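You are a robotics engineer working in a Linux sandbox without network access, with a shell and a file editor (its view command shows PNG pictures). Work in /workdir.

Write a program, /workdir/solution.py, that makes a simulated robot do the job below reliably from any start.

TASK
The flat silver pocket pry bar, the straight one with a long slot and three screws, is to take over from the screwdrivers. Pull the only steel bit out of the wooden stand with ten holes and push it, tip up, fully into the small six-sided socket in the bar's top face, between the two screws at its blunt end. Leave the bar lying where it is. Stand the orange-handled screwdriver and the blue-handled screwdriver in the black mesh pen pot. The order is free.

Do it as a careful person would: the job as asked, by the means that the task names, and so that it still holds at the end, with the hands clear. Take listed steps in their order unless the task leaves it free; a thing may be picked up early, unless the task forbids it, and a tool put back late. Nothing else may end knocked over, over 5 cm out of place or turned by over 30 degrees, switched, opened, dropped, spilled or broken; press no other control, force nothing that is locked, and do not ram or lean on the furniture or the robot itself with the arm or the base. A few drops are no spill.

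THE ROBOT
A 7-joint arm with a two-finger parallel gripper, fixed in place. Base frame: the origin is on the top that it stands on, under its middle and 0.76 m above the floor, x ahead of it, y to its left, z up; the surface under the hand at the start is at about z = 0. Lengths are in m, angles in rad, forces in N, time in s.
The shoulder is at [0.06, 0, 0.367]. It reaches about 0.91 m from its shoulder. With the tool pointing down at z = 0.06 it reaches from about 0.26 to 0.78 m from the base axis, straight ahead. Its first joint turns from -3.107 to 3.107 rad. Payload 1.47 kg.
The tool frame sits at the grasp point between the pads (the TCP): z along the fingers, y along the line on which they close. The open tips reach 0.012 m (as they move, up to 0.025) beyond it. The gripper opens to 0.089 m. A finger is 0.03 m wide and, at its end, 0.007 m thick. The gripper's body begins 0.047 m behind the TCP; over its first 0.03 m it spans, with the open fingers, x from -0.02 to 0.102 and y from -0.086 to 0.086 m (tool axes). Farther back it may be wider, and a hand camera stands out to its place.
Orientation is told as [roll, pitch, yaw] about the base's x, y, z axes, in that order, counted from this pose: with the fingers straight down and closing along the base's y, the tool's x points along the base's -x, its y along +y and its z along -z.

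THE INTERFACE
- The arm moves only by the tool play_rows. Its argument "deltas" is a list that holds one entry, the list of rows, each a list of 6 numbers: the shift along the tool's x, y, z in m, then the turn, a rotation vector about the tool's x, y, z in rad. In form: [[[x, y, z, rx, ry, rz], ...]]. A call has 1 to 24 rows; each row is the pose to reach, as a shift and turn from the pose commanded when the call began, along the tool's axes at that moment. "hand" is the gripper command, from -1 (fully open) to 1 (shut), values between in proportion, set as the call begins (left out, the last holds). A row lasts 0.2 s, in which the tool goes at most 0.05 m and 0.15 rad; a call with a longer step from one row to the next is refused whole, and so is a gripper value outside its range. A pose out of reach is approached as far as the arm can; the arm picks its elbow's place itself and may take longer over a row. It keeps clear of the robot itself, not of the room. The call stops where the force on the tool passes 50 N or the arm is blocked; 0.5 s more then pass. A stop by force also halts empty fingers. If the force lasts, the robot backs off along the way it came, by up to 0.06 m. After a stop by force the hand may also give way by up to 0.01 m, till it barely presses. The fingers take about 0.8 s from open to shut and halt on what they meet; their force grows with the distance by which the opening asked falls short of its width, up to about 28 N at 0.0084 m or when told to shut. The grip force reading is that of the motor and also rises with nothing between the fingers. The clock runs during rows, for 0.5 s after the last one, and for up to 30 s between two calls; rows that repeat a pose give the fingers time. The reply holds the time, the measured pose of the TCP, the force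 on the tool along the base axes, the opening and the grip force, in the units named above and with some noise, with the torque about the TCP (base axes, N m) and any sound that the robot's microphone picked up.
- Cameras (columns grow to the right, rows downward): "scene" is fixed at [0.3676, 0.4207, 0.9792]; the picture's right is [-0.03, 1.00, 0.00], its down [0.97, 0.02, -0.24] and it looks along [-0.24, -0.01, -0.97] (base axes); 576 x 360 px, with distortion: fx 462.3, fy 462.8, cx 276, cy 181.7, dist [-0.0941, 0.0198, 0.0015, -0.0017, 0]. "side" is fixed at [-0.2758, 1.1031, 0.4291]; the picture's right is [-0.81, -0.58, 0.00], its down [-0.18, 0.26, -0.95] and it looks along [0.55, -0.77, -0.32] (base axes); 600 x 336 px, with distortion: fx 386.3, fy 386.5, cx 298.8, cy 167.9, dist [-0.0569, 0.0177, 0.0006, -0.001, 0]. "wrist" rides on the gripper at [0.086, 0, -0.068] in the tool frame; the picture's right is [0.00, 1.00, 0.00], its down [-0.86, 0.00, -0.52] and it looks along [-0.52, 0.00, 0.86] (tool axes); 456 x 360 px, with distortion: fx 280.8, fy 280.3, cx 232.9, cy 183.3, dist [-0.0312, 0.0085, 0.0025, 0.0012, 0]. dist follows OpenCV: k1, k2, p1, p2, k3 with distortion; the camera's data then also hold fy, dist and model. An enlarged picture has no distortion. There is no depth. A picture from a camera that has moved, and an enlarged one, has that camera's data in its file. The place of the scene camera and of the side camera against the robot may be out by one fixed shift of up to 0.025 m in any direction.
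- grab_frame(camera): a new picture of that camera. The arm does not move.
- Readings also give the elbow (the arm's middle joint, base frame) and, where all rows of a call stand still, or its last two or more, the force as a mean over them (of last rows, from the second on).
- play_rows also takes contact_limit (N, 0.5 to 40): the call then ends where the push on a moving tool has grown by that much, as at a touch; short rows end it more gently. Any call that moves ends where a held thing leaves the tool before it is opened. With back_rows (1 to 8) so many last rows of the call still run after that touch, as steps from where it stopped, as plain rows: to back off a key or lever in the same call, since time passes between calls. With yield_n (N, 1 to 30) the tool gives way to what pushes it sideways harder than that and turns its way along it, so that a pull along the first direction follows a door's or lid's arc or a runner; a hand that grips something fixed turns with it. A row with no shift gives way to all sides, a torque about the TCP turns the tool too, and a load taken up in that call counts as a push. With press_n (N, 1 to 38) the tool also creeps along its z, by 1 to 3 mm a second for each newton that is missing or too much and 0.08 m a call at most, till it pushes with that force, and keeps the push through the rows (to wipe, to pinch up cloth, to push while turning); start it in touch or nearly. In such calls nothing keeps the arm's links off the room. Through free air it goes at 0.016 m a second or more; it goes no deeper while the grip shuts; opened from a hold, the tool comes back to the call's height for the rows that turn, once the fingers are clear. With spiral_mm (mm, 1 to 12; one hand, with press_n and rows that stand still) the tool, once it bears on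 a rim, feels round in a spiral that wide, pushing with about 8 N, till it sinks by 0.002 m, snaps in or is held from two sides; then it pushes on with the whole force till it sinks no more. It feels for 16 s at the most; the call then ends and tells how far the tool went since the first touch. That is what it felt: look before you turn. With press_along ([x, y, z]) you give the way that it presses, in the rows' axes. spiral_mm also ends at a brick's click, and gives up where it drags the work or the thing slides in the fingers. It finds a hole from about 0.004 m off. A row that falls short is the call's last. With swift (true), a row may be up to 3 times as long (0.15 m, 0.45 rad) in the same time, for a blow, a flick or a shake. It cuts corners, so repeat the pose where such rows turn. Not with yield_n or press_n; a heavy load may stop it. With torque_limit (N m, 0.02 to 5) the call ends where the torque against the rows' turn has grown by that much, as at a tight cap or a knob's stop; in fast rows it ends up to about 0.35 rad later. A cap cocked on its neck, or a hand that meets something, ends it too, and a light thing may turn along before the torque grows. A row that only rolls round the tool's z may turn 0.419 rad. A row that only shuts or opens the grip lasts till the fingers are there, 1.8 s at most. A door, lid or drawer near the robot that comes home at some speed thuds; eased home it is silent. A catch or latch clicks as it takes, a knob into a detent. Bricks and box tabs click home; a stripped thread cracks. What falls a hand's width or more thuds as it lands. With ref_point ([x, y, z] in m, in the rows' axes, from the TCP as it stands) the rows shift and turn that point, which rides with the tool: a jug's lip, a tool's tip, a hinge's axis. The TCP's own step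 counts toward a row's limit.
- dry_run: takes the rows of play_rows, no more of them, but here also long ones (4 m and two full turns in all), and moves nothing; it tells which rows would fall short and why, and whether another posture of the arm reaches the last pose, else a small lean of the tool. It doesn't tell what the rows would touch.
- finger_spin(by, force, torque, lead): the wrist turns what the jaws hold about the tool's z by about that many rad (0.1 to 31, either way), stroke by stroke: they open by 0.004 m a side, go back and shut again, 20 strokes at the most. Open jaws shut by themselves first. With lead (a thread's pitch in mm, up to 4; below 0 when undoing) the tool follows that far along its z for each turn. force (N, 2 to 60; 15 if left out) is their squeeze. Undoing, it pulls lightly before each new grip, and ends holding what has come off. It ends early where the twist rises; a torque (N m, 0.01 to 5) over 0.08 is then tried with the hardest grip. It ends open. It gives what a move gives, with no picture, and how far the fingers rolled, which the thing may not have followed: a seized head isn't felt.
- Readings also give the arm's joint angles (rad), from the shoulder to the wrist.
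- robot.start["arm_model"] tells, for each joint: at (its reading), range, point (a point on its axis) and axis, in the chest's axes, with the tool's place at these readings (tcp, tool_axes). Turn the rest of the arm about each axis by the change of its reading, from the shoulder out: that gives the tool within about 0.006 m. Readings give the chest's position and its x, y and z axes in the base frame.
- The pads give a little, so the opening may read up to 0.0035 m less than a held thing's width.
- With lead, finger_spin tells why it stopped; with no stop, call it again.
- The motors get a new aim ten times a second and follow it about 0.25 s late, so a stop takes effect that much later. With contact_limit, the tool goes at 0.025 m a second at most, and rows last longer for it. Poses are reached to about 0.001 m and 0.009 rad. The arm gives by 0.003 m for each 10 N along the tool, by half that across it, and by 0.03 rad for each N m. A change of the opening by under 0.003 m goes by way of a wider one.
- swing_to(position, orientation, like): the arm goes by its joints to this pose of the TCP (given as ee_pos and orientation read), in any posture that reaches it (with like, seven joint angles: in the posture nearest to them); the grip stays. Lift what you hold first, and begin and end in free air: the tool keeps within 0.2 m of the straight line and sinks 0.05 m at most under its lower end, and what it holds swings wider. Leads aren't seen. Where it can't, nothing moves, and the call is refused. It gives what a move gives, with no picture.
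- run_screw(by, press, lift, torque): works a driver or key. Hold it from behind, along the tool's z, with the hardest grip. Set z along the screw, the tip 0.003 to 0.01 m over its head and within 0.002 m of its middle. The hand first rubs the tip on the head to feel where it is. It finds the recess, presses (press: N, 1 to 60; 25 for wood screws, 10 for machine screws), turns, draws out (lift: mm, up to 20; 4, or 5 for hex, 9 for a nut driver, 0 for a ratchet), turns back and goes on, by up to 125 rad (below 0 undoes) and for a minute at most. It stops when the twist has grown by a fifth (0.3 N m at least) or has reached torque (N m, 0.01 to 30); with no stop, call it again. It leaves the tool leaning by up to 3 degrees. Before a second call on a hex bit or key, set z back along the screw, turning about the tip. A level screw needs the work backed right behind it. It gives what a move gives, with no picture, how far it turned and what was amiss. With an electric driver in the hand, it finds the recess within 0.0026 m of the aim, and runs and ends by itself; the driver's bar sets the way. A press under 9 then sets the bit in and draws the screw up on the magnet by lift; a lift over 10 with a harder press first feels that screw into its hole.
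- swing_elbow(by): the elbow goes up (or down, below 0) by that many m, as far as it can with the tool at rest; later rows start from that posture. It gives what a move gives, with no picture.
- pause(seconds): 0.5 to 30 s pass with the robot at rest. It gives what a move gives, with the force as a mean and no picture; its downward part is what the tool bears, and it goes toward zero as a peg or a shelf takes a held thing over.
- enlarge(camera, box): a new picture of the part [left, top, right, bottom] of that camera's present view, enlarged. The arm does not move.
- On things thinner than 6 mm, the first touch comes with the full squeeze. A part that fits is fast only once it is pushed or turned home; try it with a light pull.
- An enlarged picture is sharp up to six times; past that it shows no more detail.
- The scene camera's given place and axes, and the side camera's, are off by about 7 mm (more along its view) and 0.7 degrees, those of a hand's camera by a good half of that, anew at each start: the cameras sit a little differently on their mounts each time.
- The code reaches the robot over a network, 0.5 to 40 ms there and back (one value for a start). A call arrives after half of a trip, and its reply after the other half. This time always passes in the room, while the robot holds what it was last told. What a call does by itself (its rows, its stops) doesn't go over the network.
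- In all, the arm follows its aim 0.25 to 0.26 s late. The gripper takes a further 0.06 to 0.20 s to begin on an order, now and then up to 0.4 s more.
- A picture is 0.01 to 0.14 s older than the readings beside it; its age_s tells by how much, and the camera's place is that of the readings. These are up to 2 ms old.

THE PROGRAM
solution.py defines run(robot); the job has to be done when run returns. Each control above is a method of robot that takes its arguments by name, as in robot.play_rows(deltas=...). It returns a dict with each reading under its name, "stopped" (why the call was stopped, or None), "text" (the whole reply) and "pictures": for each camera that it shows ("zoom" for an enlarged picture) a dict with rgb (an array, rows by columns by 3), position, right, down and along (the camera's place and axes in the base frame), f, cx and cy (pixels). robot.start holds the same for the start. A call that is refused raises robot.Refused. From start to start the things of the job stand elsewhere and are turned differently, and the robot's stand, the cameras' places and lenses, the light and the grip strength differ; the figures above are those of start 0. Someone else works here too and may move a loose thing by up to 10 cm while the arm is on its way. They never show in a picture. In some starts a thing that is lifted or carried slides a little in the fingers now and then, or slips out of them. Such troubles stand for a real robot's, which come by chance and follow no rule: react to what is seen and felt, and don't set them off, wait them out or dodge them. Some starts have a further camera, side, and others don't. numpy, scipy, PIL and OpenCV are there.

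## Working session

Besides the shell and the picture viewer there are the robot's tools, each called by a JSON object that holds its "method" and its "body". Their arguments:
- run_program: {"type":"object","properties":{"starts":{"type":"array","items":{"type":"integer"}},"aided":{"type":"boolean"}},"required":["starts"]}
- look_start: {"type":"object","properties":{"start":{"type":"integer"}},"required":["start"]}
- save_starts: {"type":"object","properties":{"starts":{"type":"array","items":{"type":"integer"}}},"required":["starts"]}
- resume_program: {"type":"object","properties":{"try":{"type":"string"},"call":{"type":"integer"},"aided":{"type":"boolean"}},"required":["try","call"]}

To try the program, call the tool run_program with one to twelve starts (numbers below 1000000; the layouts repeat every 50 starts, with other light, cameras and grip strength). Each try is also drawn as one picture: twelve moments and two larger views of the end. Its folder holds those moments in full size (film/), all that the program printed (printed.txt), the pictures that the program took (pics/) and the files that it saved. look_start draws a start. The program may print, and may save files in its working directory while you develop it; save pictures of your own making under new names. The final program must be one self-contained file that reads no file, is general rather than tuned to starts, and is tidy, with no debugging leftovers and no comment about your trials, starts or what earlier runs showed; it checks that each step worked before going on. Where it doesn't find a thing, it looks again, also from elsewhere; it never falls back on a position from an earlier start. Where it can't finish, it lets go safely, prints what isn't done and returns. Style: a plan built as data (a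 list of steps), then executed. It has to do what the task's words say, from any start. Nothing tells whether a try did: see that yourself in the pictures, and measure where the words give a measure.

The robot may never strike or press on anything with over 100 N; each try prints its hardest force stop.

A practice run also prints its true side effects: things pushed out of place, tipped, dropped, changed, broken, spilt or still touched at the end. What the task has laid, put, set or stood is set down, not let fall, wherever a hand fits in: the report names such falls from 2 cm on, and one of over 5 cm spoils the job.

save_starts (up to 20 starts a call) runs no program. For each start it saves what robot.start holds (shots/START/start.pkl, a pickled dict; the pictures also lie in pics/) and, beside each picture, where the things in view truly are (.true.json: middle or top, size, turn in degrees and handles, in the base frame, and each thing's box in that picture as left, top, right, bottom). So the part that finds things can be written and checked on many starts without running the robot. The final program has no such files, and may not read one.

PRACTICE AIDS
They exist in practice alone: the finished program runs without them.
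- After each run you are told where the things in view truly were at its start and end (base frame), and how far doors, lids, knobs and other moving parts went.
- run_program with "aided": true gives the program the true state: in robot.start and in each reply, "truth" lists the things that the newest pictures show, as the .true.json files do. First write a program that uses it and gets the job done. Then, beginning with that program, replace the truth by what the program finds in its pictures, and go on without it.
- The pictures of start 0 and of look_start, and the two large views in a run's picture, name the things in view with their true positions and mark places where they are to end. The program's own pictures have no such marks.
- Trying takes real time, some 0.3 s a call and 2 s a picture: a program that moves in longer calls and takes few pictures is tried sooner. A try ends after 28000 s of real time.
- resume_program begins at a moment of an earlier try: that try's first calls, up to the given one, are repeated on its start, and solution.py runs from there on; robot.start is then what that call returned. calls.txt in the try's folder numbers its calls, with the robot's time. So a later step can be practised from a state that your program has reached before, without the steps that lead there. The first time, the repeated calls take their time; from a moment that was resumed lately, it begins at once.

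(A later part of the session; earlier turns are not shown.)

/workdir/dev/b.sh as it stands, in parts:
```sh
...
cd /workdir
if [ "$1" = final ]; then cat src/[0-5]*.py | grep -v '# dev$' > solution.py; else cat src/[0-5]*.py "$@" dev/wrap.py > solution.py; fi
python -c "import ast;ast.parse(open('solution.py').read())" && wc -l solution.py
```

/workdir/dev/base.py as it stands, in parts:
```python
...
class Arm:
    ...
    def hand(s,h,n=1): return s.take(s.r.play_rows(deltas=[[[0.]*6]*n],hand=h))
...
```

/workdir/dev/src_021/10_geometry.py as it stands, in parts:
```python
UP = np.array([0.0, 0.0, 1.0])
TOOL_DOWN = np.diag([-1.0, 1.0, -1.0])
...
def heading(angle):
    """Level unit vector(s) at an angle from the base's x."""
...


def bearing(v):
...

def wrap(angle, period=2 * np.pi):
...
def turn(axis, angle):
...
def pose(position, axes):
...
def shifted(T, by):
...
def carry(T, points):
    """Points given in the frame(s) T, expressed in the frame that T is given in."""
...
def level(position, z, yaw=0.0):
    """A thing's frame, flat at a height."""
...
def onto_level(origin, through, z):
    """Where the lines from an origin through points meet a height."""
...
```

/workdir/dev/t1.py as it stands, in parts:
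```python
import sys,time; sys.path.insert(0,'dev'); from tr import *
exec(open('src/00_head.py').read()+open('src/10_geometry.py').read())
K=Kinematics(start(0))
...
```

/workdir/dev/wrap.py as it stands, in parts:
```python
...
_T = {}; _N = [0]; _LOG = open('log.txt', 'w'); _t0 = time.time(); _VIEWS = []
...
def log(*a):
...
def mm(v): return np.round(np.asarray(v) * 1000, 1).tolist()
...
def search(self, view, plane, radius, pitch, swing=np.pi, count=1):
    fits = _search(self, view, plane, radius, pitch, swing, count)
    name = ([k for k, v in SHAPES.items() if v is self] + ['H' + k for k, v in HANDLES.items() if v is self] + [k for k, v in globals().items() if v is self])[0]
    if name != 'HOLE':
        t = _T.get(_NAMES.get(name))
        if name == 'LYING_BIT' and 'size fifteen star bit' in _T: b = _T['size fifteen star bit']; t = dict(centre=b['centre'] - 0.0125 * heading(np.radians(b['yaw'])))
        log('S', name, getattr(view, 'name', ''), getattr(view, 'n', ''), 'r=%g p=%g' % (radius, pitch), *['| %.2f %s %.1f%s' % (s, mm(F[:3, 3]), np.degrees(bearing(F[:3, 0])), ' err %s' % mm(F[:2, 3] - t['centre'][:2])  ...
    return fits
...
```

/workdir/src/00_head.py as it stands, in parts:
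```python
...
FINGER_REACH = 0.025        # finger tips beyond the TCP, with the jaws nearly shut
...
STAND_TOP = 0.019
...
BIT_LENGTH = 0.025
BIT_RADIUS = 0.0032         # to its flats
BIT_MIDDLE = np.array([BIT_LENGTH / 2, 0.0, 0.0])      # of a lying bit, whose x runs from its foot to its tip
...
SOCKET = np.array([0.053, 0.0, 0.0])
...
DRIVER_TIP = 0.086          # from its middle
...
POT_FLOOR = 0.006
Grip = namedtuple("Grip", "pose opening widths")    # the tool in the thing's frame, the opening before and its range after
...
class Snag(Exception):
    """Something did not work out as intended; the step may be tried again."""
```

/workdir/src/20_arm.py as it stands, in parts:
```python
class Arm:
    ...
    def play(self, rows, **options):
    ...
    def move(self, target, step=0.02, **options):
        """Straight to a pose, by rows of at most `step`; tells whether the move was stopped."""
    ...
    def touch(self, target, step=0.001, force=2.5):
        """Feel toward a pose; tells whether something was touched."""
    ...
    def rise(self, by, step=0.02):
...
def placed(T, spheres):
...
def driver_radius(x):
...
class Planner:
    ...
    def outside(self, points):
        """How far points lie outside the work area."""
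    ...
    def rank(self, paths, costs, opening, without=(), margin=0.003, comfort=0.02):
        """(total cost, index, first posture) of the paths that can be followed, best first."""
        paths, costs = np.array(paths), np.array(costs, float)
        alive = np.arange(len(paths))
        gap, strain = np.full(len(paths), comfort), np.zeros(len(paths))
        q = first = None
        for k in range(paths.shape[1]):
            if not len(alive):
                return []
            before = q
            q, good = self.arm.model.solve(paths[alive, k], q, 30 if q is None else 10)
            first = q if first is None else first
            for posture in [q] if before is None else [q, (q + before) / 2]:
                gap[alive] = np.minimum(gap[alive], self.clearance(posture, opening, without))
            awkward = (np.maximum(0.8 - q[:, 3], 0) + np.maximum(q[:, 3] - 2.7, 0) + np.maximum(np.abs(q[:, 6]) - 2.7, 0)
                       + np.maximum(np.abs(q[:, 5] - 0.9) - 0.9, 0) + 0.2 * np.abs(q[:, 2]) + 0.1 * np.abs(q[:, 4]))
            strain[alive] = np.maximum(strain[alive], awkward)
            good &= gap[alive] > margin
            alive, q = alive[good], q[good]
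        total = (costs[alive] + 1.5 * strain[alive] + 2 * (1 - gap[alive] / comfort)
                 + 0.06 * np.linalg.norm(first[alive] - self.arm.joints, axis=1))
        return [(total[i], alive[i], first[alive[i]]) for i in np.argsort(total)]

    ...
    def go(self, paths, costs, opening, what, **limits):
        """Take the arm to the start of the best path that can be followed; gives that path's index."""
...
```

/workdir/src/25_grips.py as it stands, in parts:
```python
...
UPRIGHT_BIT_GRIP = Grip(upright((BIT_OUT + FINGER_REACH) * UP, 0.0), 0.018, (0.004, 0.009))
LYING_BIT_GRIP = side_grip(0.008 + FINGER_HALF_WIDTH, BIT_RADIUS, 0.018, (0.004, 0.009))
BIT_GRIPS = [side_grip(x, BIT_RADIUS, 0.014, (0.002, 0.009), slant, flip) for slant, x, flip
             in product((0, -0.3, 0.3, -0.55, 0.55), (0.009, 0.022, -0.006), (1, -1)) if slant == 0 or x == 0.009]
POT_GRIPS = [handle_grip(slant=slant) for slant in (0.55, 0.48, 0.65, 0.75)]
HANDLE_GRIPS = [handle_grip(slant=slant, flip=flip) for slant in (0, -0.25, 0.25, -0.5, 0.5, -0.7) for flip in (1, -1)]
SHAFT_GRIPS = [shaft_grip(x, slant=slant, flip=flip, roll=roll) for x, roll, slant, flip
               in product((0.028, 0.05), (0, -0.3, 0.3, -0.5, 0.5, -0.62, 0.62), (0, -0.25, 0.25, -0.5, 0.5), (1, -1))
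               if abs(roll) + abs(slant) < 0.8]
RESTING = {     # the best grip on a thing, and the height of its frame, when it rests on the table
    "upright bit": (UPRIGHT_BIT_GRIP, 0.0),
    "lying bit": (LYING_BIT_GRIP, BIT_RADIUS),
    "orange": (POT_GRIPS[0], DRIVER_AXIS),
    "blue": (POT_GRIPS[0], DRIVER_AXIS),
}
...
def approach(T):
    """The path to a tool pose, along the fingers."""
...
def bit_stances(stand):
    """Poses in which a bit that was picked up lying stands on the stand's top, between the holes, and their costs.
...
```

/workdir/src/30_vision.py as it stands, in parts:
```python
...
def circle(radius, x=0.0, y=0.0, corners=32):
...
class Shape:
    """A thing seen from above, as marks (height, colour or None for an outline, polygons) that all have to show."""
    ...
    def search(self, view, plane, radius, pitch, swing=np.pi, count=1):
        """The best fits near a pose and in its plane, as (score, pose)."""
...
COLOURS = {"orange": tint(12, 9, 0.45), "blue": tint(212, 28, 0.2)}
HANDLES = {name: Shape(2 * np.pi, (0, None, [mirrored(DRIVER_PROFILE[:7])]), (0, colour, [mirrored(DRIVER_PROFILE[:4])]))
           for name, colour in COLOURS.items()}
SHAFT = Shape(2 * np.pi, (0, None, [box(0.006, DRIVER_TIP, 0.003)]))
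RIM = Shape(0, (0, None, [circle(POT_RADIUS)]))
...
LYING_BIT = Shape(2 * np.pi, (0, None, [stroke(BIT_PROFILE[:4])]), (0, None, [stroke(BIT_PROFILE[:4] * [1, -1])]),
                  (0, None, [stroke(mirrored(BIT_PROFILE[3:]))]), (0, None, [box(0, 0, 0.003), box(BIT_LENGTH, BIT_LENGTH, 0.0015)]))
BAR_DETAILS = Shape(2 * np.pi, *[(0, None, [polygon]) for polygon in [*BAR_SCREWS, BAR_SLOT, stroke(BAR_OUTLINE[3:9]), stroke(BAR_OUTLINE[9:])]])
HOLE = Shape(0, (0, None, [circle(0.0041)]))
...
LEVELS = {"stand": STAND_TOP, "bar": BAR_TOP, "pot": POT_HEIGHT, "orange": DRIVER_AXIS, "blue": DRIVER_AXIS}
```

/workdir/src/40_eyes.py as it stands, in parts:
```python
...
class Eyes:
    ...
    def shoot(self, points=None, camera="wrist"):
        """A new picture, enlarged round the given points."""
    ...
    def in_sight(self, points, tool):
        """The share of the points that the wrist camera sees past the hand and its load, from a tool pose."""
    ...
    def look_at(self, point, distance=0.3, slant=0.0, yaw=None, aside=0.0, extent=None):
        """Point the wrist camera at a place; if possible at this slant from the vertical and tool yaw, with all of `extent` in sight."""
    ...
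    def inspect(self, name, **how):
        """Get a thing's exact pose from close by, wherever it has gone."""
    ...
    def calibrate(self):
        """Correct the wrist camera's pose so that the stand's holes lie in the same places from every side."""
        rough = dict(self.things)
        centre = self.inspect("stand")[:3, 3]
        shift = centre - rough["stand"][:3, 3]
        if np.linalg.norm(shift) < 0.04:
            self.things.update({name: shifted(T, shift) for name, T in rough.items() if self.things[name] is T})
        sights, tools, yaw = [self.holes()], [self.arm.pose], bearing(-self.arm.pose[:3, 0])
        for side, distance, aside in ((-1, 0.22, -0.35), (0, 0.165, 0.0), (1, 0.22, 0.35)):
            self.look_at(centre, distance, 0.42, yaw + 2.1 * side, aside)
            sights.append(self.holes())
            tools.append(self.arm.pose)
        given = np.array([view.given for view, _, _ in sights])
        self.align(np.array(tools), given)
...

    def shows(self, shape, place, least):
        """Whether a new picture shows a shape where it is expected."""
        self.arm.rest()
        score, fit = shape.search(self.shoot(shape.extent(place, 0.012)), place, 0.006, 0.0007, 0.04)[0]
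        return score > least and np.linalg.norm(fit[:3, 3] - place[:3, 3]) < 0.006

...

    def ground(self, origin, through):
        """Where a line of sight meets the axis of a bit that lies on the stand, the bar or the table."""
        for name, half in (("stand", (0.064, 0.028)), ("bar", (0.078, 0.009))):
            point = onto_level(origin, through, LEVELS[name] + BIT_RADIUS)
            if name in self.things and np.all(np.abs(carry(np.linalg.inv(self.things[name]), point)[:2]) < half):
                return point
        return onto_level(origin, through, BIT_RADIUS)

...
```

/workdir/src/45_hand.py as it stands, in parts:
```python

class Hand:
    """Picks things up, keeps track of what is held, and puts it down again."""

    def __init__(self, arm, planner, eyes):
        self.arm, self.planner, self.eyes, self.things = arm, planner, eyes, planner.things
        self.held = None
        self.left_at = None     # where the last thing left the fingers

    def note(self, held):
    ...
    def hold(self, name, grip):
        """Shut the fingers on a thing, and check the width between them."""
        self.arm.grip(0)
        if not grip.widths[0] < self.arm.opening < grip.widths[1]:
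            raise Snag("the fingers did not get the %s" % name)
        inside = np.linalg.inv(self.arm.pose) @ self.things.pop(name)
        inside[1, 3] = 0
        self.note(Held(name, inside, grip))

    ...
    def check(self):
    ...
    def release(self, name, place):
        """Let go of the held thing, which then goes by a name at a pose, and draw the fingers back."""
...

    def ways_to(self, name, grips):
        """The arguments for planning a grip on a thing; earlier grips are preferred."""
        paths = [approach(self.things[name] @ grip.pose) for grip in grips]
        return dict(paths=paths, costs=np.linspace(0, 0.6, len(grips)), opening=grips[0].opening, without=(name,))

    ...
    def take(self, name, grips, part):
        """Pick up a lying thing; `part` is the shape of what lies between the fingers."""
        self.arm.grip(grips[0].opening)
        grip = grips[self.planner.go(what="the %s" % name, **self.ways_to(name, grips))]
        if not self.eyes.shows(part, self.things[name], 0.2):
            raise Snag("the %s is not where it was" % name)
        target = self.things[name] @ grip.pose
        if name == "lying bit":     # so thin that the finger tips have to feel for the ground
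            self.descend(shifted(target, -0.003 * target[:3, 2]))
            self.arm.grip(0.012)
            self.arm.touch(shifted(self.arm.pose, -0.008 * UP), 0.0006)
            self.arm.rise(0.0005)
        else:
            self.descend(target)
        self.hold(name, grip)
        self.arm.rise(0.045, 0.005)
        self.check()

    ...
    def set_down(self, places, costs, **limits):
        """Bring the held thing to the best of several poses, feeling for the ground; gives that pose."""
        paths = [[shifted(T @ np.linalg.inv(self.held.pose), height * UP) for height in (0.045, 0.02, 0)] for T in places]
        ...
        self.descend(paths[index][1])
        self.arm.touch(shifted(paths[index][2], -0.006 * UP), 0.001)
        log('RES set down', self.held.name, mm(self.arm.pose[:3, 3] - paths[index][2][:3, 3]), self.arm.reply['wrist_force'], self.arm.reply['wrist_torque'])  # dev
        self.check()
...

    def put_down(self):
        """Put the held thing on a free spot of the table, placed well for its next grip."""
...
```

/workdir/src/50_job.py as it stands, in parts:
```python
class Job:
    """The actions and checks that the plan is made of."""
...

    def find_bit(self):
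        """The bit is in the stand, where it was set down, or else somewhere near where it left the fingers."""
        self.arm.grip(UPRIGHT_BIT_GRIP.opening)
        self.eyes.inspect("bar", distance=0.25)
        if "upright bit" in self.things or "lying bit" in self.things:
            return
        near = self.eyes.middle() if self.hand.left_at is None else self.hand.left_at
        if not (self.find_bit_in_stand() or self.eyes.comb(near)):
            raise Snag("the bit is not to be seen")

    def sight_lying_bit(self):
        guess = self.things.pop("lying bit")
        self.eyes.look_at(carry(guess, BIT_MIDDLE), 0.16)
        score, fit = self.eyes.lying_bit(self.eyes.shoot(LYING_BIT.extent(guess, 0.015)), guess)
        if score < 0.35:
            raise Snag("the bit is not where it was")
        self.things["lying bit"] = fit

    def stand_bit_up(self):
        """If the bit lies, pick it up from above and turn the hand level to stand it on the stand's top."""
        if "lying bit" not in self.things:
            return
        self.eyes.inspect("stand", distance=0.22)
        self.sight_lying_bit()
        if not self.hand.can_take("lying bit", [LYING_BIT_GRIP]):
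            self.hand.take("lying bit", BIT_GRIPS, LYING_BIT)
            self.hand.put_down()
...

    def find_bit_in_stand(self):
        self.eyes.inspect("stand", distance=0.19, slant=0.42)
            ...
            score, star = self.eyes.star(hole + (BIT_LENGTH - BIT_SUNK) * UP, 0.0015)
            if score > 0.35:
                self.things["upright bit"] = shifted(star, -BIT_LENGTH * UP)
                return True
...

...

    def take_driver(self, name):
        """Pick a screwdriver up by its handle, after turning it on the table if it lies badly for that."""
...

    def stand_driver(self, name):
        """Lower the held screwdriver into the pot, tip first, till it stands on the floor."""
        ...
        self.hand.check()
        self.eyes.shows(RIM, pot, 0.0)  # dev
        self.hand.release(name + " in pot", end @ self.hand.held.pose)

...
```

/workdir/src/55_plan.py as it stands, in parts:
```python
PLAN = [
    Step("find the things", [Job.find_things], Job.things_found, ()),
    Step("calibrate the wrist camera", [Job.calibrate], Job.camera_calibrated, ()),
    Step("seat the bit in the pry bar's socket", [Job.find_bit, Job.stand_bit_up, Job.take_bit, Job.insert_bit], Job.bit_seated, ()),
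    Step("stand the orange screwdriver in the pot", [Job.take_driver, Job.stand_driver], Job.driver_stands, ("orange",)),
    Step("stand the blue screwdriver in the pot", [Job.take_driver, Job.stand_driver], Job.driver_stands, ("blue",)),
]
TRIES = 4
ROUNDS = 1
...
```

View /tmp/b.png

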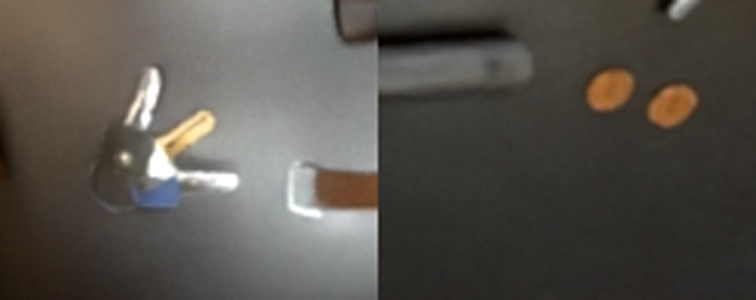

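```bash
cd /workdir; python - <<'E'
import re
def sub(f,a,b,cnt=1):
    s=open(f).read(); assert a in s,(f,a); open(f,'w').write(s.replace(a,b,cnt))
def between(f,a,b,new):
    s=open(f).read(); i=s.index(a); j=s.index(b,i) if b else len(s); open(f,'w').write(s[:i]+new+s[j:])
# vision
sub('src/30_vision.py','BAR_DETAILS = ','''UPRIGHT_BIT = Shape(0, *[(z, None, [circle(radius)]) for z, radius in ((0, 0.0034), (0.0125, 0.0034), (BIT_LENGTH, 0.0016))])
BIT_SHAPES = {"lying bit": LYING_BIT, "upright bit": UPRIGHT_BIT}
BAR_DETAILS = ''')
# eyes
between('src/40_eyes.py','    def ground(',None,'''    def ground(self, origin, through, height):
        """Where a line of sight comes to a height over the stand, the bar or the table."""
        for name, half in (("stand", (0.064, 0.028)), ("bar", (0.078, 0.009))):
            point = onto_level(origin, through, LEVELS[name] + height)
            if np.all(np.abs(carry(np.linalg.inv(self.things[name]), point)[:2]) < half):
                return point
        return onto_level(origin, through, height)

    def may_be_bit(self, points):
        """Whether a small find is in sight, and no part of a screwdriver or one of the bits that the bar carries in its slot."""
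        middle = points.mean(0)
        for name in set(COLOURS) & set(self.things):
            x, y, _ = carry(np.linalg.inv(self.things[name]), middle)
            if abs(x) < DRIVER_TIP and abs(y) < driver_radius(x):
                return False
        x, y, _ = carry(np.linalg.inv(self.things["bar"]), middle)
        return self.in_sight(points, self.arm.pose) > 0.8 and not (-0.037 < x < 0.024 and abs(y) < 0.004)

    def loose_bit(self, name, guess):
        """The score and pose of a lying or upright bit in an enlargement round a guess, which may have it the wrong way round."""
        shape, anchor = BIT_SHAPES[name], BIT_MIDDLE * (name == "lying bit")
        view = self.shoot(shape.extent(guess, 0.015))
        place = self.ground(view.camera[:3, 3], carry(guess, anchor), RESTING[name][1])
        seeds = [level(place, place[2], bearing(guess[:3, 0]) + yaw) @ pose(-anchor, np.eye(3)) for yaw in (0, np.pi)]
        return max((shape.search(view, seed, 0.007, 0.0003, 0.2)[0] for seed in seeds), key=lambda fit: fit[0])

    def sight_bit(self, name, guess):
        """Look closely at a loose bit from up to three sides; notes its pose once two views agree."""
        extent, yaw, earlier = BIT_SHAPES[name].extent, bearing(-self.arm.pose[:3, 0]), []
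        for side in (0, 1.6, -1.6):
            self.look_at(extent(guess).mean(0), 0.17, 0.35, yaw + side, extent=extent(guess, 0.004))
            score, fit = self.loose_bit(name, guess)
            for other_score, other in earlier:
                tip, other_tip = (extent(T)[-1] - extent(T)[0] for T in (fit, other))
                log('RES sight', name, '%.2f %.2f' % (score, other_score), mm((fit - other)[:3, 3]), mm(fit[:3, 3]), _T.get('size fifteen star bit'))  # dev
                if score + other_score > 0.75 and np.linalg.norm((fit - other)[:3, 3]) < 0.0025:
                    self.things[name] = shifted(fit if score > other_score else other, 0 * UP)
                    self.things[name][:3, 3] = (fit + other)[:3, 3] / 2
                    return True
            earlier.append((score, fit))
        return False

    def comb(self, near):
        """Search the table for the loose bit, beginning near a place; notes its pose if it is found."""
        grid = near * [1, 1, 0] + np.array([(x, y, 0) for x, y in product(np.arange(-3, 4) * 0.14, repeat=2)])
        tiles = sorted(grid[self.planner.outside(grid) < 0.1], key=lambda tile: np.linalg.norm(tile - near))
        for i, tile in enumerate([tiles[0], *tiles]):
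            with suppress(Snag):
                self.look_at(tile, 0.25, 0.3, bearing(-self.arm.pose[:3, 0]) + (2.5 if i == 1 else 0))
                view, finds = self.shoot(), []
                for name, shape in BIT_SHAPES.items():
                    fits = shape.search(view, level(tile, RESTING[name][1]), 0.17, 0.0007, count=12)
                    guesses = [T for score, T in fits if score > 0.25 and self.may_be_bit(shape.extent(T))]
                    finds += [(*self.loose_bit(name, guess), name) for guess in guesses[:3]]
                finds.sort(key=lambda find: -find[0])
                if any(score > 0.33 and self.sight_bit(name, guess) for score, guess, name in finds[:2]):
                    return True
        return False
''')
sub('src/40_eyes.py','''                tip, other_tip = (extent(T)[-1] - extent(T)[0] for T in (fit, other))
''','')
sub('src/40_eyes.py','''                    self.things[name] = shifted(fit if score > other_score else other, 0 * UP)
                    self.things[name][:3, 3] = (fit + other)[:3, 3] / 2
''','''                    self.things[name] = pose((fit + other)[:3, 3] / 2, (fit if score > other_score else other)[:3, :3])
''')
sub('src/40_eyes.py','''    def shows(self, shape, place, least):''','''    def shows(self, shape, place, least, within=0.006):''')
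sub('src/40_eyes.py','''shape.extent(place, 0.012)), place, 0.006, 0.0007, 0.04)[0]
        return score > least and np.linalg.norm(fit[:3, 3] - place[:3, 3]) < 0.006''','''shape.extent(place, 2 * within)), place, within, 0.0007, 0.04)[0]
        return score > least and np.linalg.norm(fit[:3, 3] - place[:3, 3]) < within''')
sub('src/40_eyes.py','''        shift = centre - rough["stand"][:3, 3]
''','''        shift = centre - rough.get("stand", self.things["stand"])[:3, 3]
''')
sub('src/20_arm.py','''        paths, costs = np.array(paths), np.array(costs, float)
''','''        if not len(paths):
            return []
        paths, costs = np.array(paths), np.array(costs, float)
''')
# grips
sub('src/25_grips.py','POT_GRIPS = ','''END_GRIPS = [Grip(pose(BIT_MIDDLE + [0, y, FINGER_REACH - BIT_RADIUS], turn(UP, yaw) @ TOOL_DOWN), 0.033, (0.02, 0.027))
             for y, yaw in product((0, 0.012, -0.012, 0.0135, -0.0135), (np.pi / 2, -np.pi / 2))]
POT_GRIPS = ''')
# hand
f='src/45_hand.py'
sub(f,'class Hand:','''HOLDS = {       # the good grips on a lying thing first, then those that only serve to move it
    "lying bit": [Hold([LYING_BIT_GRIP], LYING_BIT, 0.002), Hold(BIT_GRIPS, LYING_BIT, 0.002), Hold(END_GRIPS, LYING_BIT, 0.0)],
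    **{name: [Hold(POT_GRIPS, handle, 0.003), Hold(HANDLE_GRIPS, handle, 0.003), Hold(SHAFT_GRIPS, SHAFT, 0.003),
              Hold(SHAFT_GRIPS, SHAFT, 0.0)] for name, handle in HANDLES.items()},
}


class Hand:''')
sub('src/00_head.py','Held = ','''Hold = namedtuple("Hold", "grips part margin")      # alike grips, the shape of what they take and the least gap to other things
Held = ''')
sub(f,'inside[1, 3] = 0\n','inside[1, 3] = np.linalg.inv(grip.pose)[1, 3]\n')
between(f,'    def ways_to(','        target = self.things[name] @ grip.pose','''    def ways_to(self, name, hold):
        """The arguments for planning a grip on a thing; earlier grips are preferred."""
        paths = [approach(self.things[name] @ grip.pose) for grip in hold.grips]
        return dict(paths=paths, costs=np.linspace(0, 0.6, len(paths)), opening=hold.grips[0].opening,
                    without=(name,), margin=hold.margin)

    def fetch(self, name, sight):
        """Pick a lying thing up by a good grip; if it lies badly for that, first move it and `sight` it anew."""
        good = HOLDS[name][0]
        hold = next((hold for hold in HOLDS[name] if self.planner.rank(**self.ways_to(name, hold))), good)
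        if hold is not good:
            self.take(name, hold)
            self.put_down()
            sight(name)
        self.take(name, good)

    def take(self, name, hold):
        self.arm.grip(hold.grips[0].opening)
        grip = hold.grips[self.planner.go(what="the %s" % name, **self.ways_to(name, hold))]
        if not self.eyes.shows(hold.part, self.things[name], 0.2):
            raise Snag("the %s is not where it was" % name)
''')
sub(f,'self.arm.grip(0.012)\n','self.arm.grip(grip.widths[1] + 0.003)\n')
sub(f,'''        self.arm.touch(shifted(paths[index][2], -0.006 * UP), 0.001)
''','''        self.arm.touch(shifted(paths[index][2], -0.025 * UP), 0.001)
''')
# job
f='src/50_job.py'
between(f,'    def find_bit(self)','    def find_bit_in_stand','''    def find_bit(self):
        """The bit is where it was last seen, in the stand, or else somewhere near where it left the fingers."""
        self.arm.grip(UPRIGHT_BIT_GRIP.opening)
        self.eyes.inspect("bar", distance=0.25)
        near = self.eyes.middle() if self.hand.left_at is None else self.hand.left_at
        for name in set(BIT_SHAPES) & set(self.things):
            near = self.things[name][:3, 3]
            with suppress(Snag):
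                return self.sight_bit(name)
        if not (self.find_bit_in_stand() or self.eyes.comb(near)):
            raise Snag("the bit is not to be seen")

    def sight_bit(self, name):
        if not self.eyes.sight_bit(name, self.things.pop(name)):
            raise Snag("the bit is not where it was")

    def stand_bit_up(self):
        """If the bit lies, pick it up from above and turn the hand level to stand it on the stand's top."""
        if "lying bit" in self.things:
            self.hand.fetch("lying bit", self.sight_bit)
            stance = self.hand.set_down(*bit_stances(self.things["stand"]), margin=0.001, comfort=0.008)
            self.hand.release("upright bit", level(stance[:3, 3], STAND_TOP, bearing(stance[:3, 1]) + np.pi / 2))
            self.arm.rise(0.06)
            self.sight_bit("upright bit")

''')
sub(f,'if score > 0.35:\n','if score > 0.38:\n')
between(f,'    def take_driver','    def stand_driver','''    def sight_driver(self, name):
        self.eyes.inspect(name, distance=0.27)

    def take_driver(self, name):
        self.eyes.inspect("pot")
        self.sight_driver(name)
        self.placed.discard(name)
        self.things.pop(name + " in pot", None)
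        self.hand.fetch(name, self.sight_driver)

''')
sub(f,'''        self.eyes.shows(RIM, pot, 0.0)  # dev
''','''        if self.arm.pose[2, 3] < end[2, 3] - POT_FLOOR / 2 and not self.eyes.shows(RIM, pot, 0.2, 0.015):
            raise Snag("the pot is not where it was")
''')
sub('src/55_plan.py','TRIES = 4','TRIES = 6')
sub('dev/wrap.py',"""if name == 'LYING_BIT' and""","""if name == 'UPRIGHT_BIT': t = _T.get('size fifteen star bit')
        if name == 'LYING_BIT' and""")
E
cat > dev/drop.py <<'E'


# dev: let the bit fall on purpose, once, somewhere between the stand and the socket
_go_to_socket = Job.go_to_socket
def go_to_socket(self):
    if not getattr(self, 'dropped', 0):
        self.dropped = 1
        rng = np.random.default_rng(int(abs(self.things['bar'][0, 3]) * 100) + 7 * DROP_SEED)
        a, b = self.arm.pose[:3, 3], carry(self.things['bar'], SOCKET)
        t = rng.uniform(0.25, 0.85)
        self.arm.move(shifted(self.arm.pose, (b - a) * [1, 1, 0] * t))
        log('RES drop at', t, mm(self.arm.pose[:3, 3]))
        if DROP_MOVING:
            d = heading(rng.uniform(0, 6.28)) @ self.arm.pose[:3, :3]
            self.arm.play([np.r_[d * 0.02 * (i + 1), 0, 0, 0] for i in range(3)], hand=0.6)
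        else:
            self.arm.grip(0.015)
        self.arm.grip(0)
        self.hand.check()
    return _go_to_socket(self)
Job.go_to_socket = go_to_socket
PLAN[:] = PLAN[:3]
E
printf 'DROP_SEED = 0\nDROP_MOVING = True\n' > /tmp/cfg.py; dev/b.sh /tmp/cfg.py dev/drop.py
```

```text
1437 solution.py
```

{"method": "run_program", "body": {"starts": [0,4,9,12], "aided": true}}

```text
start 0: the program ran to its end; ended at 249 s after 185 calls; force stops 0; side effects: none; picture: runs/025_start0/film.png
truly, at the start (base frame, m): size fifteen star bit middle [0.081, 0.4, 0.023], turned 0.0 degrees; pry bar side socket top [0.217, 0.603, 0.003], turned -92.0 degrees; cross screwdriver middle [0.149, 0.638, 0.011], turned 81.0 degrees; pen pot middle [0.306, 0.411, 0.049], turned 83.0 degrees; flat screwdriver middle [0.318, 0.696, 0.011], turned 60.0 degrees; bit stand middle [0.094, 0.4, 0.01], turned -90.0 degrees; cross bit middle [0.214, 0.526, 0.006], turned -92.0 degrees; pry bar cover plate middle [0.216, 0.562, 0.008], turned -92.0 degrees; pocket pry bar middle [0.215, 0.55, 0.004], turned -92.0 degrees; flat bit middle [0.216, 0.561, 0.006], turned -92.0 degrees
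truly, at the end (base frame, m): size fifteen star bit middle [0.185, 0.558, 0.003], turned -117.0 degrees; pry bar side socket top [0.217, 0.603, 0.003], turned -92.0 degrees; cross screwdriver middle [0.149, 0.638, 0.011], turned 81.0 degrees; pen pot middle [0.306, 0.411, 0.049], turned 83.0 degrees; flat screwdriver middle [0.318, 0.696, 0.011], turned 60.0 degrees; bit stand middle [0.094, 0.4, 0.01], turned -90.0 degrees; tip-end screw middle [0.213, 0.501, 0.007], turned -92.0 degrees; cross bit middle [0.214, 0.526, 0.006], turned -92.0 degrees; pocket pry bar middle [0.215, 0.55, 0.004], turned -92.0 degrees; flat bit middle [0.216, 0.561, 0.006], turned -92.0 degrees; pry bar cover plate middle [0.216, 0.562, 0.008], turned -92.0 degrees; magnetic bit handle middle [0.244, 0.065, 0.011], turned 1.0 degrees
seat the bit in the pry bar's socket: the upright bit slipped out of the fingers
seat the bit in the pry bar's socket: no clear way to the lying bit
seat the bit in the pry bar's socket: no clear way to the lying bit
seat the bit in the pry bar's socket: no clear way to the lying bit
seat the bit in the pry bar's socket: no clear way to the lying bit
seat the bit in the pry bar's socket: no clear way to the lying bit
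Not done: seat the bit in the pry bar's socket
real 310s, 64 pictures

start 4: the program ran to its end; ended at 341 s after 251 calls; force stops 0; side effects: none; picture: runs/025_start4/film.png
truly, at the start (base frame, m): size fifteen star bit middle [0.111, 0.4, 0.023], turned 0.0 degrees; pry bar side socket top [0.247, 0.603, 0.003], turned -92.0 degrees; cross screwdriver middle [0.194, 0.427, 0.011], turned -92.0 degrees; pen pot middle [0.383, 0.457, 0.049], turned 44.0 degrees; flat screwdriver middle [0.386, 0.681, 0.011], turned -89.0 degrees; bit stand middle [0.124, 0.4, 0.01], turned -90.0 degrees; cross bit middle [0.244, 0.526, 0.006], turned -92.0 degrees; pocket pry bar middle [0.245, 0.55, 0.004], turned -92.0 degrees; pry bar cover plate middle [0.245, 0.562, 0.008], turned -92.0 degrees; flat bit middle [0.245, 0.561, 0.006], turned -92.0 degrees
truly, at the end (base frame, m): size fifteen star bit middle [0.125, 0.387, 0.032], turned 19.0 degrees; pry bar side socket top [0.247, 0.603, 0.003], turned -92.0 degrees; cross screwdriver middle [0.194, 0.427, 0.011], turned -92.0 degrees; pen pot middle [0.383, 0.457, 0.049], turned 44.0 degrees; flat screwdriver middle [0.386, 0.681, 0.011], turned -89.0 degrees; bit stand middle [0.124, 0.4, 0.01], turned -90.0 degrees; tip-end screw middle [0.243, 0.501, 0.007], turned -92.0 degrees; cross bit middle [0.244, 0.526, 0.006], turned -92.0 degrees; pocket pry bar middle [0.245, 0.55, 0.004], turned -92.0 degrees; flat bit middle [0.245, 0.561, 0.006], turned -92.0 degrees; pry bar cover plate middle [0.245, 0.562, 0.008], turned -92.0 degrees; magnetic bit handle middle [0.244, 0.065, 0.011], turned 1.0 degrees
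seat the bit in the pry bar's socket: the upright bit slipped out of the fingers
seat the bit in the pry bar's socket: a swing was stopped: the held thing left the tool; the commanded pose is now the measured one
seat the bit in the pry bar's socket: the bit is not where it was
seat the bit in the pry bar's socket: no clear way to the lying bit
seat the bit in the pry bar's socket: no clear way to the lying bit
seat the bit in the pry bar's socket: no clear way to the lying bit
Not done: seat the bit in the pry bar's socket
real 398s, 84 pictures

start 9: the program ran to its end; ended at 296 s after 213 calls; force stops 0; side effects: none; picture: runs/025_start9/film.png
truly, at the start (base frame, m): size fifteen star bit middle [0.234, 0.261, 0.023], turned -45.0 degrees; pry bar side socket top [0.473, 0.308, 0.003], turned -137.0 degrees; cross screwdriver middle [0.636, 0.386, 0.011], turned -149.0 degrees; pen pot middle [0.409, 0.108, 0.049], turned -120.0 degrees; flat screwdriver middle [0.495, 0.233, 0.011], turned 42.0 degrees; bit stand middle [0.243, 0.252, 0.01], turned -135.0 degrees; cross bit middle [0.417, 0.256, 0.006], turned -137.0 degrees; pry bar cover plate middle [0.444, 0.28, 0.008], turned -137.0 degrees; flat bit middle [0.443, 0.28, 0.006], turned -137.0 degrees; pocket pry bar middle [0.435, 0.272, 0.004], turned -137.0 degrees
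truly, at the end (base frame, m): size fifteen star bit middle [0.408, 0.298, 0.013], turned -43.0 degrees; pry bar side socket top [0.473, 0.308, 0.003], turned -137.0 degrees; cross screwdriver middle [0.636, 0.386, 0.011], turned -149.0 degrees; pen pot middle [0.409, 0.108, 0.049], turned -120.0 degrees; flat screwdriver middle [0.495, 0.233, 0.011], turned 42.0 degrees; bit stand middle [0.242, 0.252, 0.01], turned -135.0 degrees; tip-end screw middle [0.399, 0.239, 0.007], turned -137.0 degrees; cross bit middle [0.417, 0.256, 0.006], turned -137.0 degrees; pocket pry bar middle [0.435, 0.272, 0.004], turned -137.0 degrees; pry bar cover plate middle [0.444, 0.28, 0.008], turned -137.0 degrees
seat the bit in the pry bar's socket: the upright bit slipped out of the fingers
seat the bit in the pry bar's socket: the fingers did not get the lying bit
seat the bit in the pry bar's socket: the fingers did not get the lying bit
seat the bit in the pry bar's socket: the fingers did not get the lying bit
seat the bit in the pry bar's socket: the lying bit is not where it was
seat the bit in the pry bar's socket: the fingers did not get the lying bit
Not done: seat the bit in the pry bar's socket
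real 319s, 61 pictures

start 12: the program ran to its end; ended at 264 s after 199 calls; force stops 0; side effects: none; picture: runs/025_start12/film.png
truly, at the start (base frame, m): size fifteen star bit middle [0.193, 0.4, 0.023], turned 0.0 degrees; pry bar side socket top [0.329, 0.603, 0.003], turned -92.0 degrees; cross screwdriver middle [0.406, 0.607, 0.011], turned 61.0 degrees; pen pot middle [0.448, 0.437, 0.049], turned -105.0 degrees; flat screwdriver middle [0.205, 0.511, 0.011], turned 170.0 degrees; bit stand middle [0.206, 0.4, 0.01], turned -90.0 degrees; cross bit middle [0.326, 0.526, 0.006], turned -92.0 degrees; pry bar cover plate middle [0.328, 0.562, 0.008], turned -92.0 degrees; pocket pry bar middle [0.327, 0.55, 0.004], turned -92.0 degrees; flat bit middle [0.328, 0.561, 0.006], turned -92.0 degrees
truly, at the end (base frame, m): size fifteen star bit middle [0.254, 0.462, 0.003], turned -75.0 degrees; pry bar side socket top [0.329, 0.603, 0.003], turned -92.0 degrees; cross screwdriver middle [0.406, 0.607, 0.011], turned 61.0 degrees; pen pot middle [0.448, 0.437, 0.049], turned -105.0 degrees; flat screwdriver middle [0.205, 0.511, 0.011], turned 170.0 degrees; bit stand middle [0.206, 0.4, 0.01], turned -90.0 degrees; tip-end screw middle [0.325, 0.501, 0.007], turned -92.0 degrees; cross bit middle [0.326, 0.526, 0.006], turned -92.0 degrees; pry bar cover plate middle [0.328, 0.562, 0.008], turned -92.0 degrees; pocket pry bar middle [0.327, 0.55, 0.004], turned -92.0 degrees; flat bit middle [0.328, 0.561, 0.006], turned -92.0 degrees
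seat the bit in the pry bar's socket: the upright bit slipped out of the fingers
seat the bit in the pry bar's socket: the fingers did not get the lying bit
seat the bit in the pry bar's socket: the fingers did not get the lying bit
seat the bit in the pry bar's socket: the lying bit is not where it was
seat the bit in the pry bar's socket: the lying bit is not where it was
seat the bit in the pry bar's socket: the lying bit is not where it was
Not done: seat the bit in the pry bar's socket
real 318s, 68 pictures
```

```bash
cd /workdir; for s in 4 9; do echo == $s; grep -E 'RES|SNAG|S (LYING|UPRIGHT)' runs/025_start$s/log.txt | sed -e "s/'name': 'size fifteen star bit', //; s/'size': [^]]*], //; s/ wrist [0-9]* / /; s/p=0.000[0-9]* //" | cut -c1-175 | head -$((s==4?48:22)); done
```

```text
== 4
 104s #27 RES drop at 0.4481613020015892 [172.3, 490.9, 79.1]
 105s #27 SNAG the upright bit slipped out of the fingers
 141s #35 S LYING_BIT r=0.17 | 0.67 [181.3, 558.4, 3.2] 75.9 err [0.3, 0.6] | 0.48 [130.9, 423.5, 3.2] -88.3 err [-50.1, -134.3] | 0.47 [200.9, 419.5, 3.2] 88.8 err [19.9, -13
 144s #36 S LYING_BIT r=0.007 | 0.66 [181.2, 558.4, 3.2] 76.1 err [0.2, 0.5]
 144s #36 S LYING_BIT r=0.007 | 0.37 [189.0, 582.1, 3.2] -110.4 err [8.0, 24.2]
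 147s #37 S LYING_BIT r=0.007 | 0.39 [138.0, 429.1, 22.2] -87.5 err [-42.9, -128.8]
 148s #37 S LYING_BIT r=0.007 | 0.33 [137.2, 397.6, 22.2] 82.5 err [-43.8, -160.3]
 150s #38 S LYING_BIT r=0.007 | 0.36 [138.5, 452.7, 22.2] -96.4 err [-42.5, -105.1]
 152s #38 S LYING_BIT r=0.007 | 0.35 [138.8, 428.8, 22.2] 75.9 err [-42.2, -129.0]
 152s #38 S UPRIGHT_BIT r=0.17 | 0.27 [193.9, 472.2, 0.0] 0.0 err [9.9, -97.8] | 0.26 [194.0, 488.2, 0.0] 0.0 err [10.0, -81.8] | 0.21 [247.0, 618.3, 0.0] 0.0 err [63.0, 48.3]
 157s #39 S LYING_BIT r=0.007 | 0.69 [181.4, 557.7, 3.2] 76.1 err [0.4, -0.2]
 158s #39 S LYING_BIT r=0.007 | 0.34 [192.7, 580.1, 3.2] -113.0 err [11.8, 22.2]
 163s #40 S LYING_BIT r=0.007 | 0.29 [182.1, 555.4, 3.2] 72.5 err [1.1, -2.5]
 164s #40 S LYING_BIT r=0.007 | 0.31 [183.5, 580.4, 3.2] -94.3 err [2.6, 22.5]
 164s #40 RES sight lying bit 0.31 0.69 [2.2, 22.7, 0.0] [183.5, 580.4, 3.2] {'centre': [0.184, 0.57, 0.003], 'yaw': 76.0, 'tilt': 120, 'foot_top_z': [-0.002, 0.008]}
 170s #41 S LYING_BIT r=0.007 | 0.37 [181.5, 558.4, 3.2] 76.7 err [0.5, 0.5]
 170s #41 S LYING_BIT r=0.007 | 0.28 [185.5, 583.1, 3.2] -97.7 err [4.5, 25.2]
 170s #41 RES sight lying bit 0.37 0.69 [0.2, 0.7, 0.0] [181.5, 558.4, 3.2] {'centre': [0.184, 0.57, 0.003], 'yaw': 76.0, 'tilt': 120, 'foot_top_z': [-0.002, 0.008]}
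 176s #42 S LYING_BIT r=0.006 | 0.46 [179.9, 554.9, 3.2] 76.0 err [-1.0, -2.9]
 187s #42 SNAG a swing was stopped: the held thing left the tool; the commanded pose is now the measured one
 219s #50 S LYING_BIT r=0.17 | 0.74 [217.9, 598.1, 3.2] 104.5 err [-0.1, 0.3] | 0.49 [398.4, 609.4, 3.2] 91.9 err [180.4, 11.5] | 0.49 [150.2, 458.3, 3.2] -88.7 err [-67.9, -1
 223s #51 S LYING_BIT r=0.007 | 0.70 [217.7, 598.9, 3.2] 103.2 err [-0.3, 1.0]
 224s #51 S LYING_BIT r=0.007 | 0.40 [210.5, 622.9, 3.2] -77.6 err [-7.5, 25.0]
 226s #52 S LYING_BIT r=0.007 | 0.46 [143.9, 465.2, 22.2] -92.2 err [-74.1, -132.7]
 227s #52 S LYING_BIT r=0.007 | 0.24 [142.7, 440.4, 22.2] 82.8 err [-75.4, -157.5]
 231s #53 S LYING_BIT r=0.007 | 0.36 [137.0, 453.4, 22.2] -94.9 err [-81.1, -144.5]
 232s #53 S LYING_BIT r=0.007 | 0.35 [137.6, 429.5, 22.2] 77.9 err [-80.5, -168.4]
 233s #53 S UPRIGHT_BIT r=0.17 | 0.28 [239.5, 606.5, 0.0] 0.0 err [24.5, -3.5] | 0.24 [251.6, 623.6, 0.0] 0.0 err [36.6, 13.6] | 0.23 [235.8, 511.0, 0.0] 0.0 err [20.8, -99.0]
 235s #54 S UPRIGHT_BIT r=0.007 | 0.17 [245.4, 611.7, 0.0] 0.0 err [30.4, 1.7]
 235s #54 S UPRIGHT_BIT r=0.007 | 0.17 [245.4, 611.7, 0.0] 180.0 err [30.4, 1.7]
 239s #55 S LYING_BIT r=0.007 | 0.55 [217.5, 598.5, 3.2] 103.0 err [-0.5, 0.6]
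 239s #55 S LYING_BIT r=0.007 | 0.41 [210.0, 622.5, 3.2] -77.1 err [-8.0, 24.6]
 245s #56 S LYING_BIT r=0.007 | 0.43 [217.6, 599.3, 3.2] 103.6 err [-0.4, 1.5]
 246s #56 S LYING_BIT r=0.007 | 0.38 [208.8, 622.6, 3.2] -67.6 err [-9.2, 24.8]
 246s #56 RES sight lying bit 0.43 0.55 [0.1, 0.8, 0.0] [217.6, 599.3, 3.2] {'centre': [0.215, 0.61, 0.003], 'yaw': 104.0, 'tilt': 120, 'foot_top_z': [-0.002, 0.008]}
 252s #57 S LYING_BIT r=0.006 | 0.26 [219.9, 595.9, 3.2] 106.0 err [1.8, -2.0]
 270s #57 RES set down lying bit [0.4, -0.8, 0.5] [0.1, 0.7, 0.6] [-0.03, -0.01, 0.01]
 277s #58 S UPRIGHT_BIT r=0.007 | 0.34 [125.0, 387.2, 19.0] -10.0 err [0.0, 0.2]
 277s #58 S UPRIGHT_BIT r=0.007 | 0.34 [125.0, 387.2, 19.0] 170.0 err [0.0, 0.2]
 281s #59 S UPRIGHT_BIT r=0.007 | 0.24 [125.2, 387.4, 19.0] -10.0 err [0.2, 0.4]
 281s #59 S UPRIGHT_BIT r=0.007 | 0.24 [125.2, 387.4, 19.0] 170.0 err [0.2, 0.4]
 281s #59 RES sight upright bit 0.24 0.34 [0.2, 0.2, 0.0] [125.2, 387.4, 19.0] {'centre': [0.125, 0.387, 0.032], 'yaw': 19.0, 'tilt': 90, 'foot_top_z': [0.019, 0.044]}
 285s #60 S UPRIGHT_BIT r=0.007 | 0.31 [124.8, 387.5, 19.0] -10.0 err [-0.2, 0.5]
 285s #60 S UPRIGHT_BIT r=0.007 | 0.31 [124.8, 387.5, 19.0] 170.0 err [-0.2, 0.5]
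 285s #60 RES sight upright bit 0.31 0.34 [-0.2, 0.2, 0.0] [124.8, 387.5, 19.0] {'centre': [0.125, 0.387, 0.032], 'yaw': 19.0, 'tilt': 90, 'foot_top_z': [0.019, 0.044]}
 285s #60 RES sight upright bit 0.31 0.24 [-0.4, 0.0, 0.0] [124.8, 387.5, 19.0] {'centre': [0.125, 0.387, 0.032], 'yaw': 19.0, 'tilt': 90, 'foot_top_z': [0.019, 0.044]}
 285s #60 SNAG the bit is not where it was
 316s #68 S LYING_BIT r=0.17 | 0.48 [130.7, 343.5, 3.2] 91.8 err [17.6, -39.5] | 0.48 [200.9, 422.9, 3.2] 93.2 err [87.7, 40.0] | 0.48 [130.1, 428.4, 3.2] -86.7 err [16.9, 45.
== 9
  97s #21 RES drop at 0.6413795576205463 [389.5, 290.2, 79.3]
  99s #21 SNAG the upright bit slipped out of the fingers
 130s #29 S LYING_BIT r=0.17 | 0.54 [415.6, 289.2, 3.2] 127.2 err [16.7, -17.4] | 0.47 [325.4, 479.2, 3.2] -143.9 err [-73.4, 172.7] | 0.45 [401.3, 309.6, 3.2] -57.7 err [2.4,
 134s #30 S LYING_BIT r=0.007 | 0.45 [412.8, 291.4, 3.2] 124.5 err [13.9, -15.1]
 136s #30 S LYING_BIT r=0.007 | 0.32 [400.9, 309.5, 3.2] -57.6 err [2.1, 2.9]
 138s #31 S LYING_BIT r=0.007 | 0.32 [400.9, 309.5, 3.2] -57.7 err [2.1, 2.9]
 139s #31 S LYING_BIT r=0.007 | 0.47 [415.0, 288.8, 3.2] 125.4 err [16.2, -17.7]
 142s #32 S LYING_BIT r=0.007 | 0.46 [307.9, 278.6, 22.2] -137.3 err [-90.9, -27.9]
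 143s #32 S LYING_BIT r=0.007 | 0.28 [291.5, 260.3, 22.2] 53.5 err [-107.4, -46.2]
 143s #32 S UPRIGHT_BIT r=0.17 | 0.47 [408.1, 298.3, 0.0] 0.0 err [0.1, 0.3] | 0.47 [408.1, 298.3, 0.0] 0.0 err [0.1, 0.3] | 0.34 [462.0, 202.8, 0.0] 0.0 err [54.0, -95.2]
 145s #33 S UPRIGHT_BIT r=0.007 | 0.43 [407.8, 298.5, 0.0] 0.0 err [-0.2, 0.5]
 145s #33 S UPRIGHT_BIT r=0.007 | 0.43 [407.8, 298.5, 0.0] 180.0 err [-0.2, 0.5]
 147s #34 S UPRIGHT_BIT r=0.007 | 0.43 [407.8, 298.5, 0.0] 0.0 err [-0.2, 0.5]
 147s #34 S UPRIGHT_BIT r=0.007 | 0.43 [407.8, 298.5, 0.0] 180.0 err [-0.2, 0.5]
 150s #35 S LYING_BIT r=0.007 | 0.28 [413.3, 286.0, 3.2] 114.3 err [14.5, -20.5]
 152s #35 S LYING_BIT r=0.007 | 0.25 [404.0, 310.0, 3.2] -67.7 err [5.1, 3.4]
 158s #36 S LYING_BIT r=0.007 | 0.09 [416.0, 294.2, 3.2] 130.9 err [17.1, -12.3]
 159s #36 S LYING_BIT r=0.007 | 0.08 [400.4, 317.6, 3.2] -52.6 err [1.6, 11.1]
 159s #36 RES sight lying bit 0.09 0.28 [2.6, 8.2, 0.0] [416.0, 294.2, 3.2] {'centre': [0.408, 0.298, 0.013], 'yaw': -43.0, 'tilt': 90, 'foot_top_z': [0.0, 0.025]}
 166s #37 S LYING_BIT r=0.007 | 0.12 [416.2, 295.5, 3.2] 135.4 err [17.3, -11.0]
 167s #37 S LYING_BIT r=0.007 | 0.17 [402.5, 317.9, 3.2] -67.7 err [3.6, 11.4]
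 167s #37 RES sight lying bit 0.17 0.28 [-10.8, 31.9, 0.0] [402.5, 317.9, 3.2] {'centre': [0.408, 0.298, 0.013], 'yaw': -43.0, 'tilt': 90, 'foot_top_z': [0.0, 0.025]}
```

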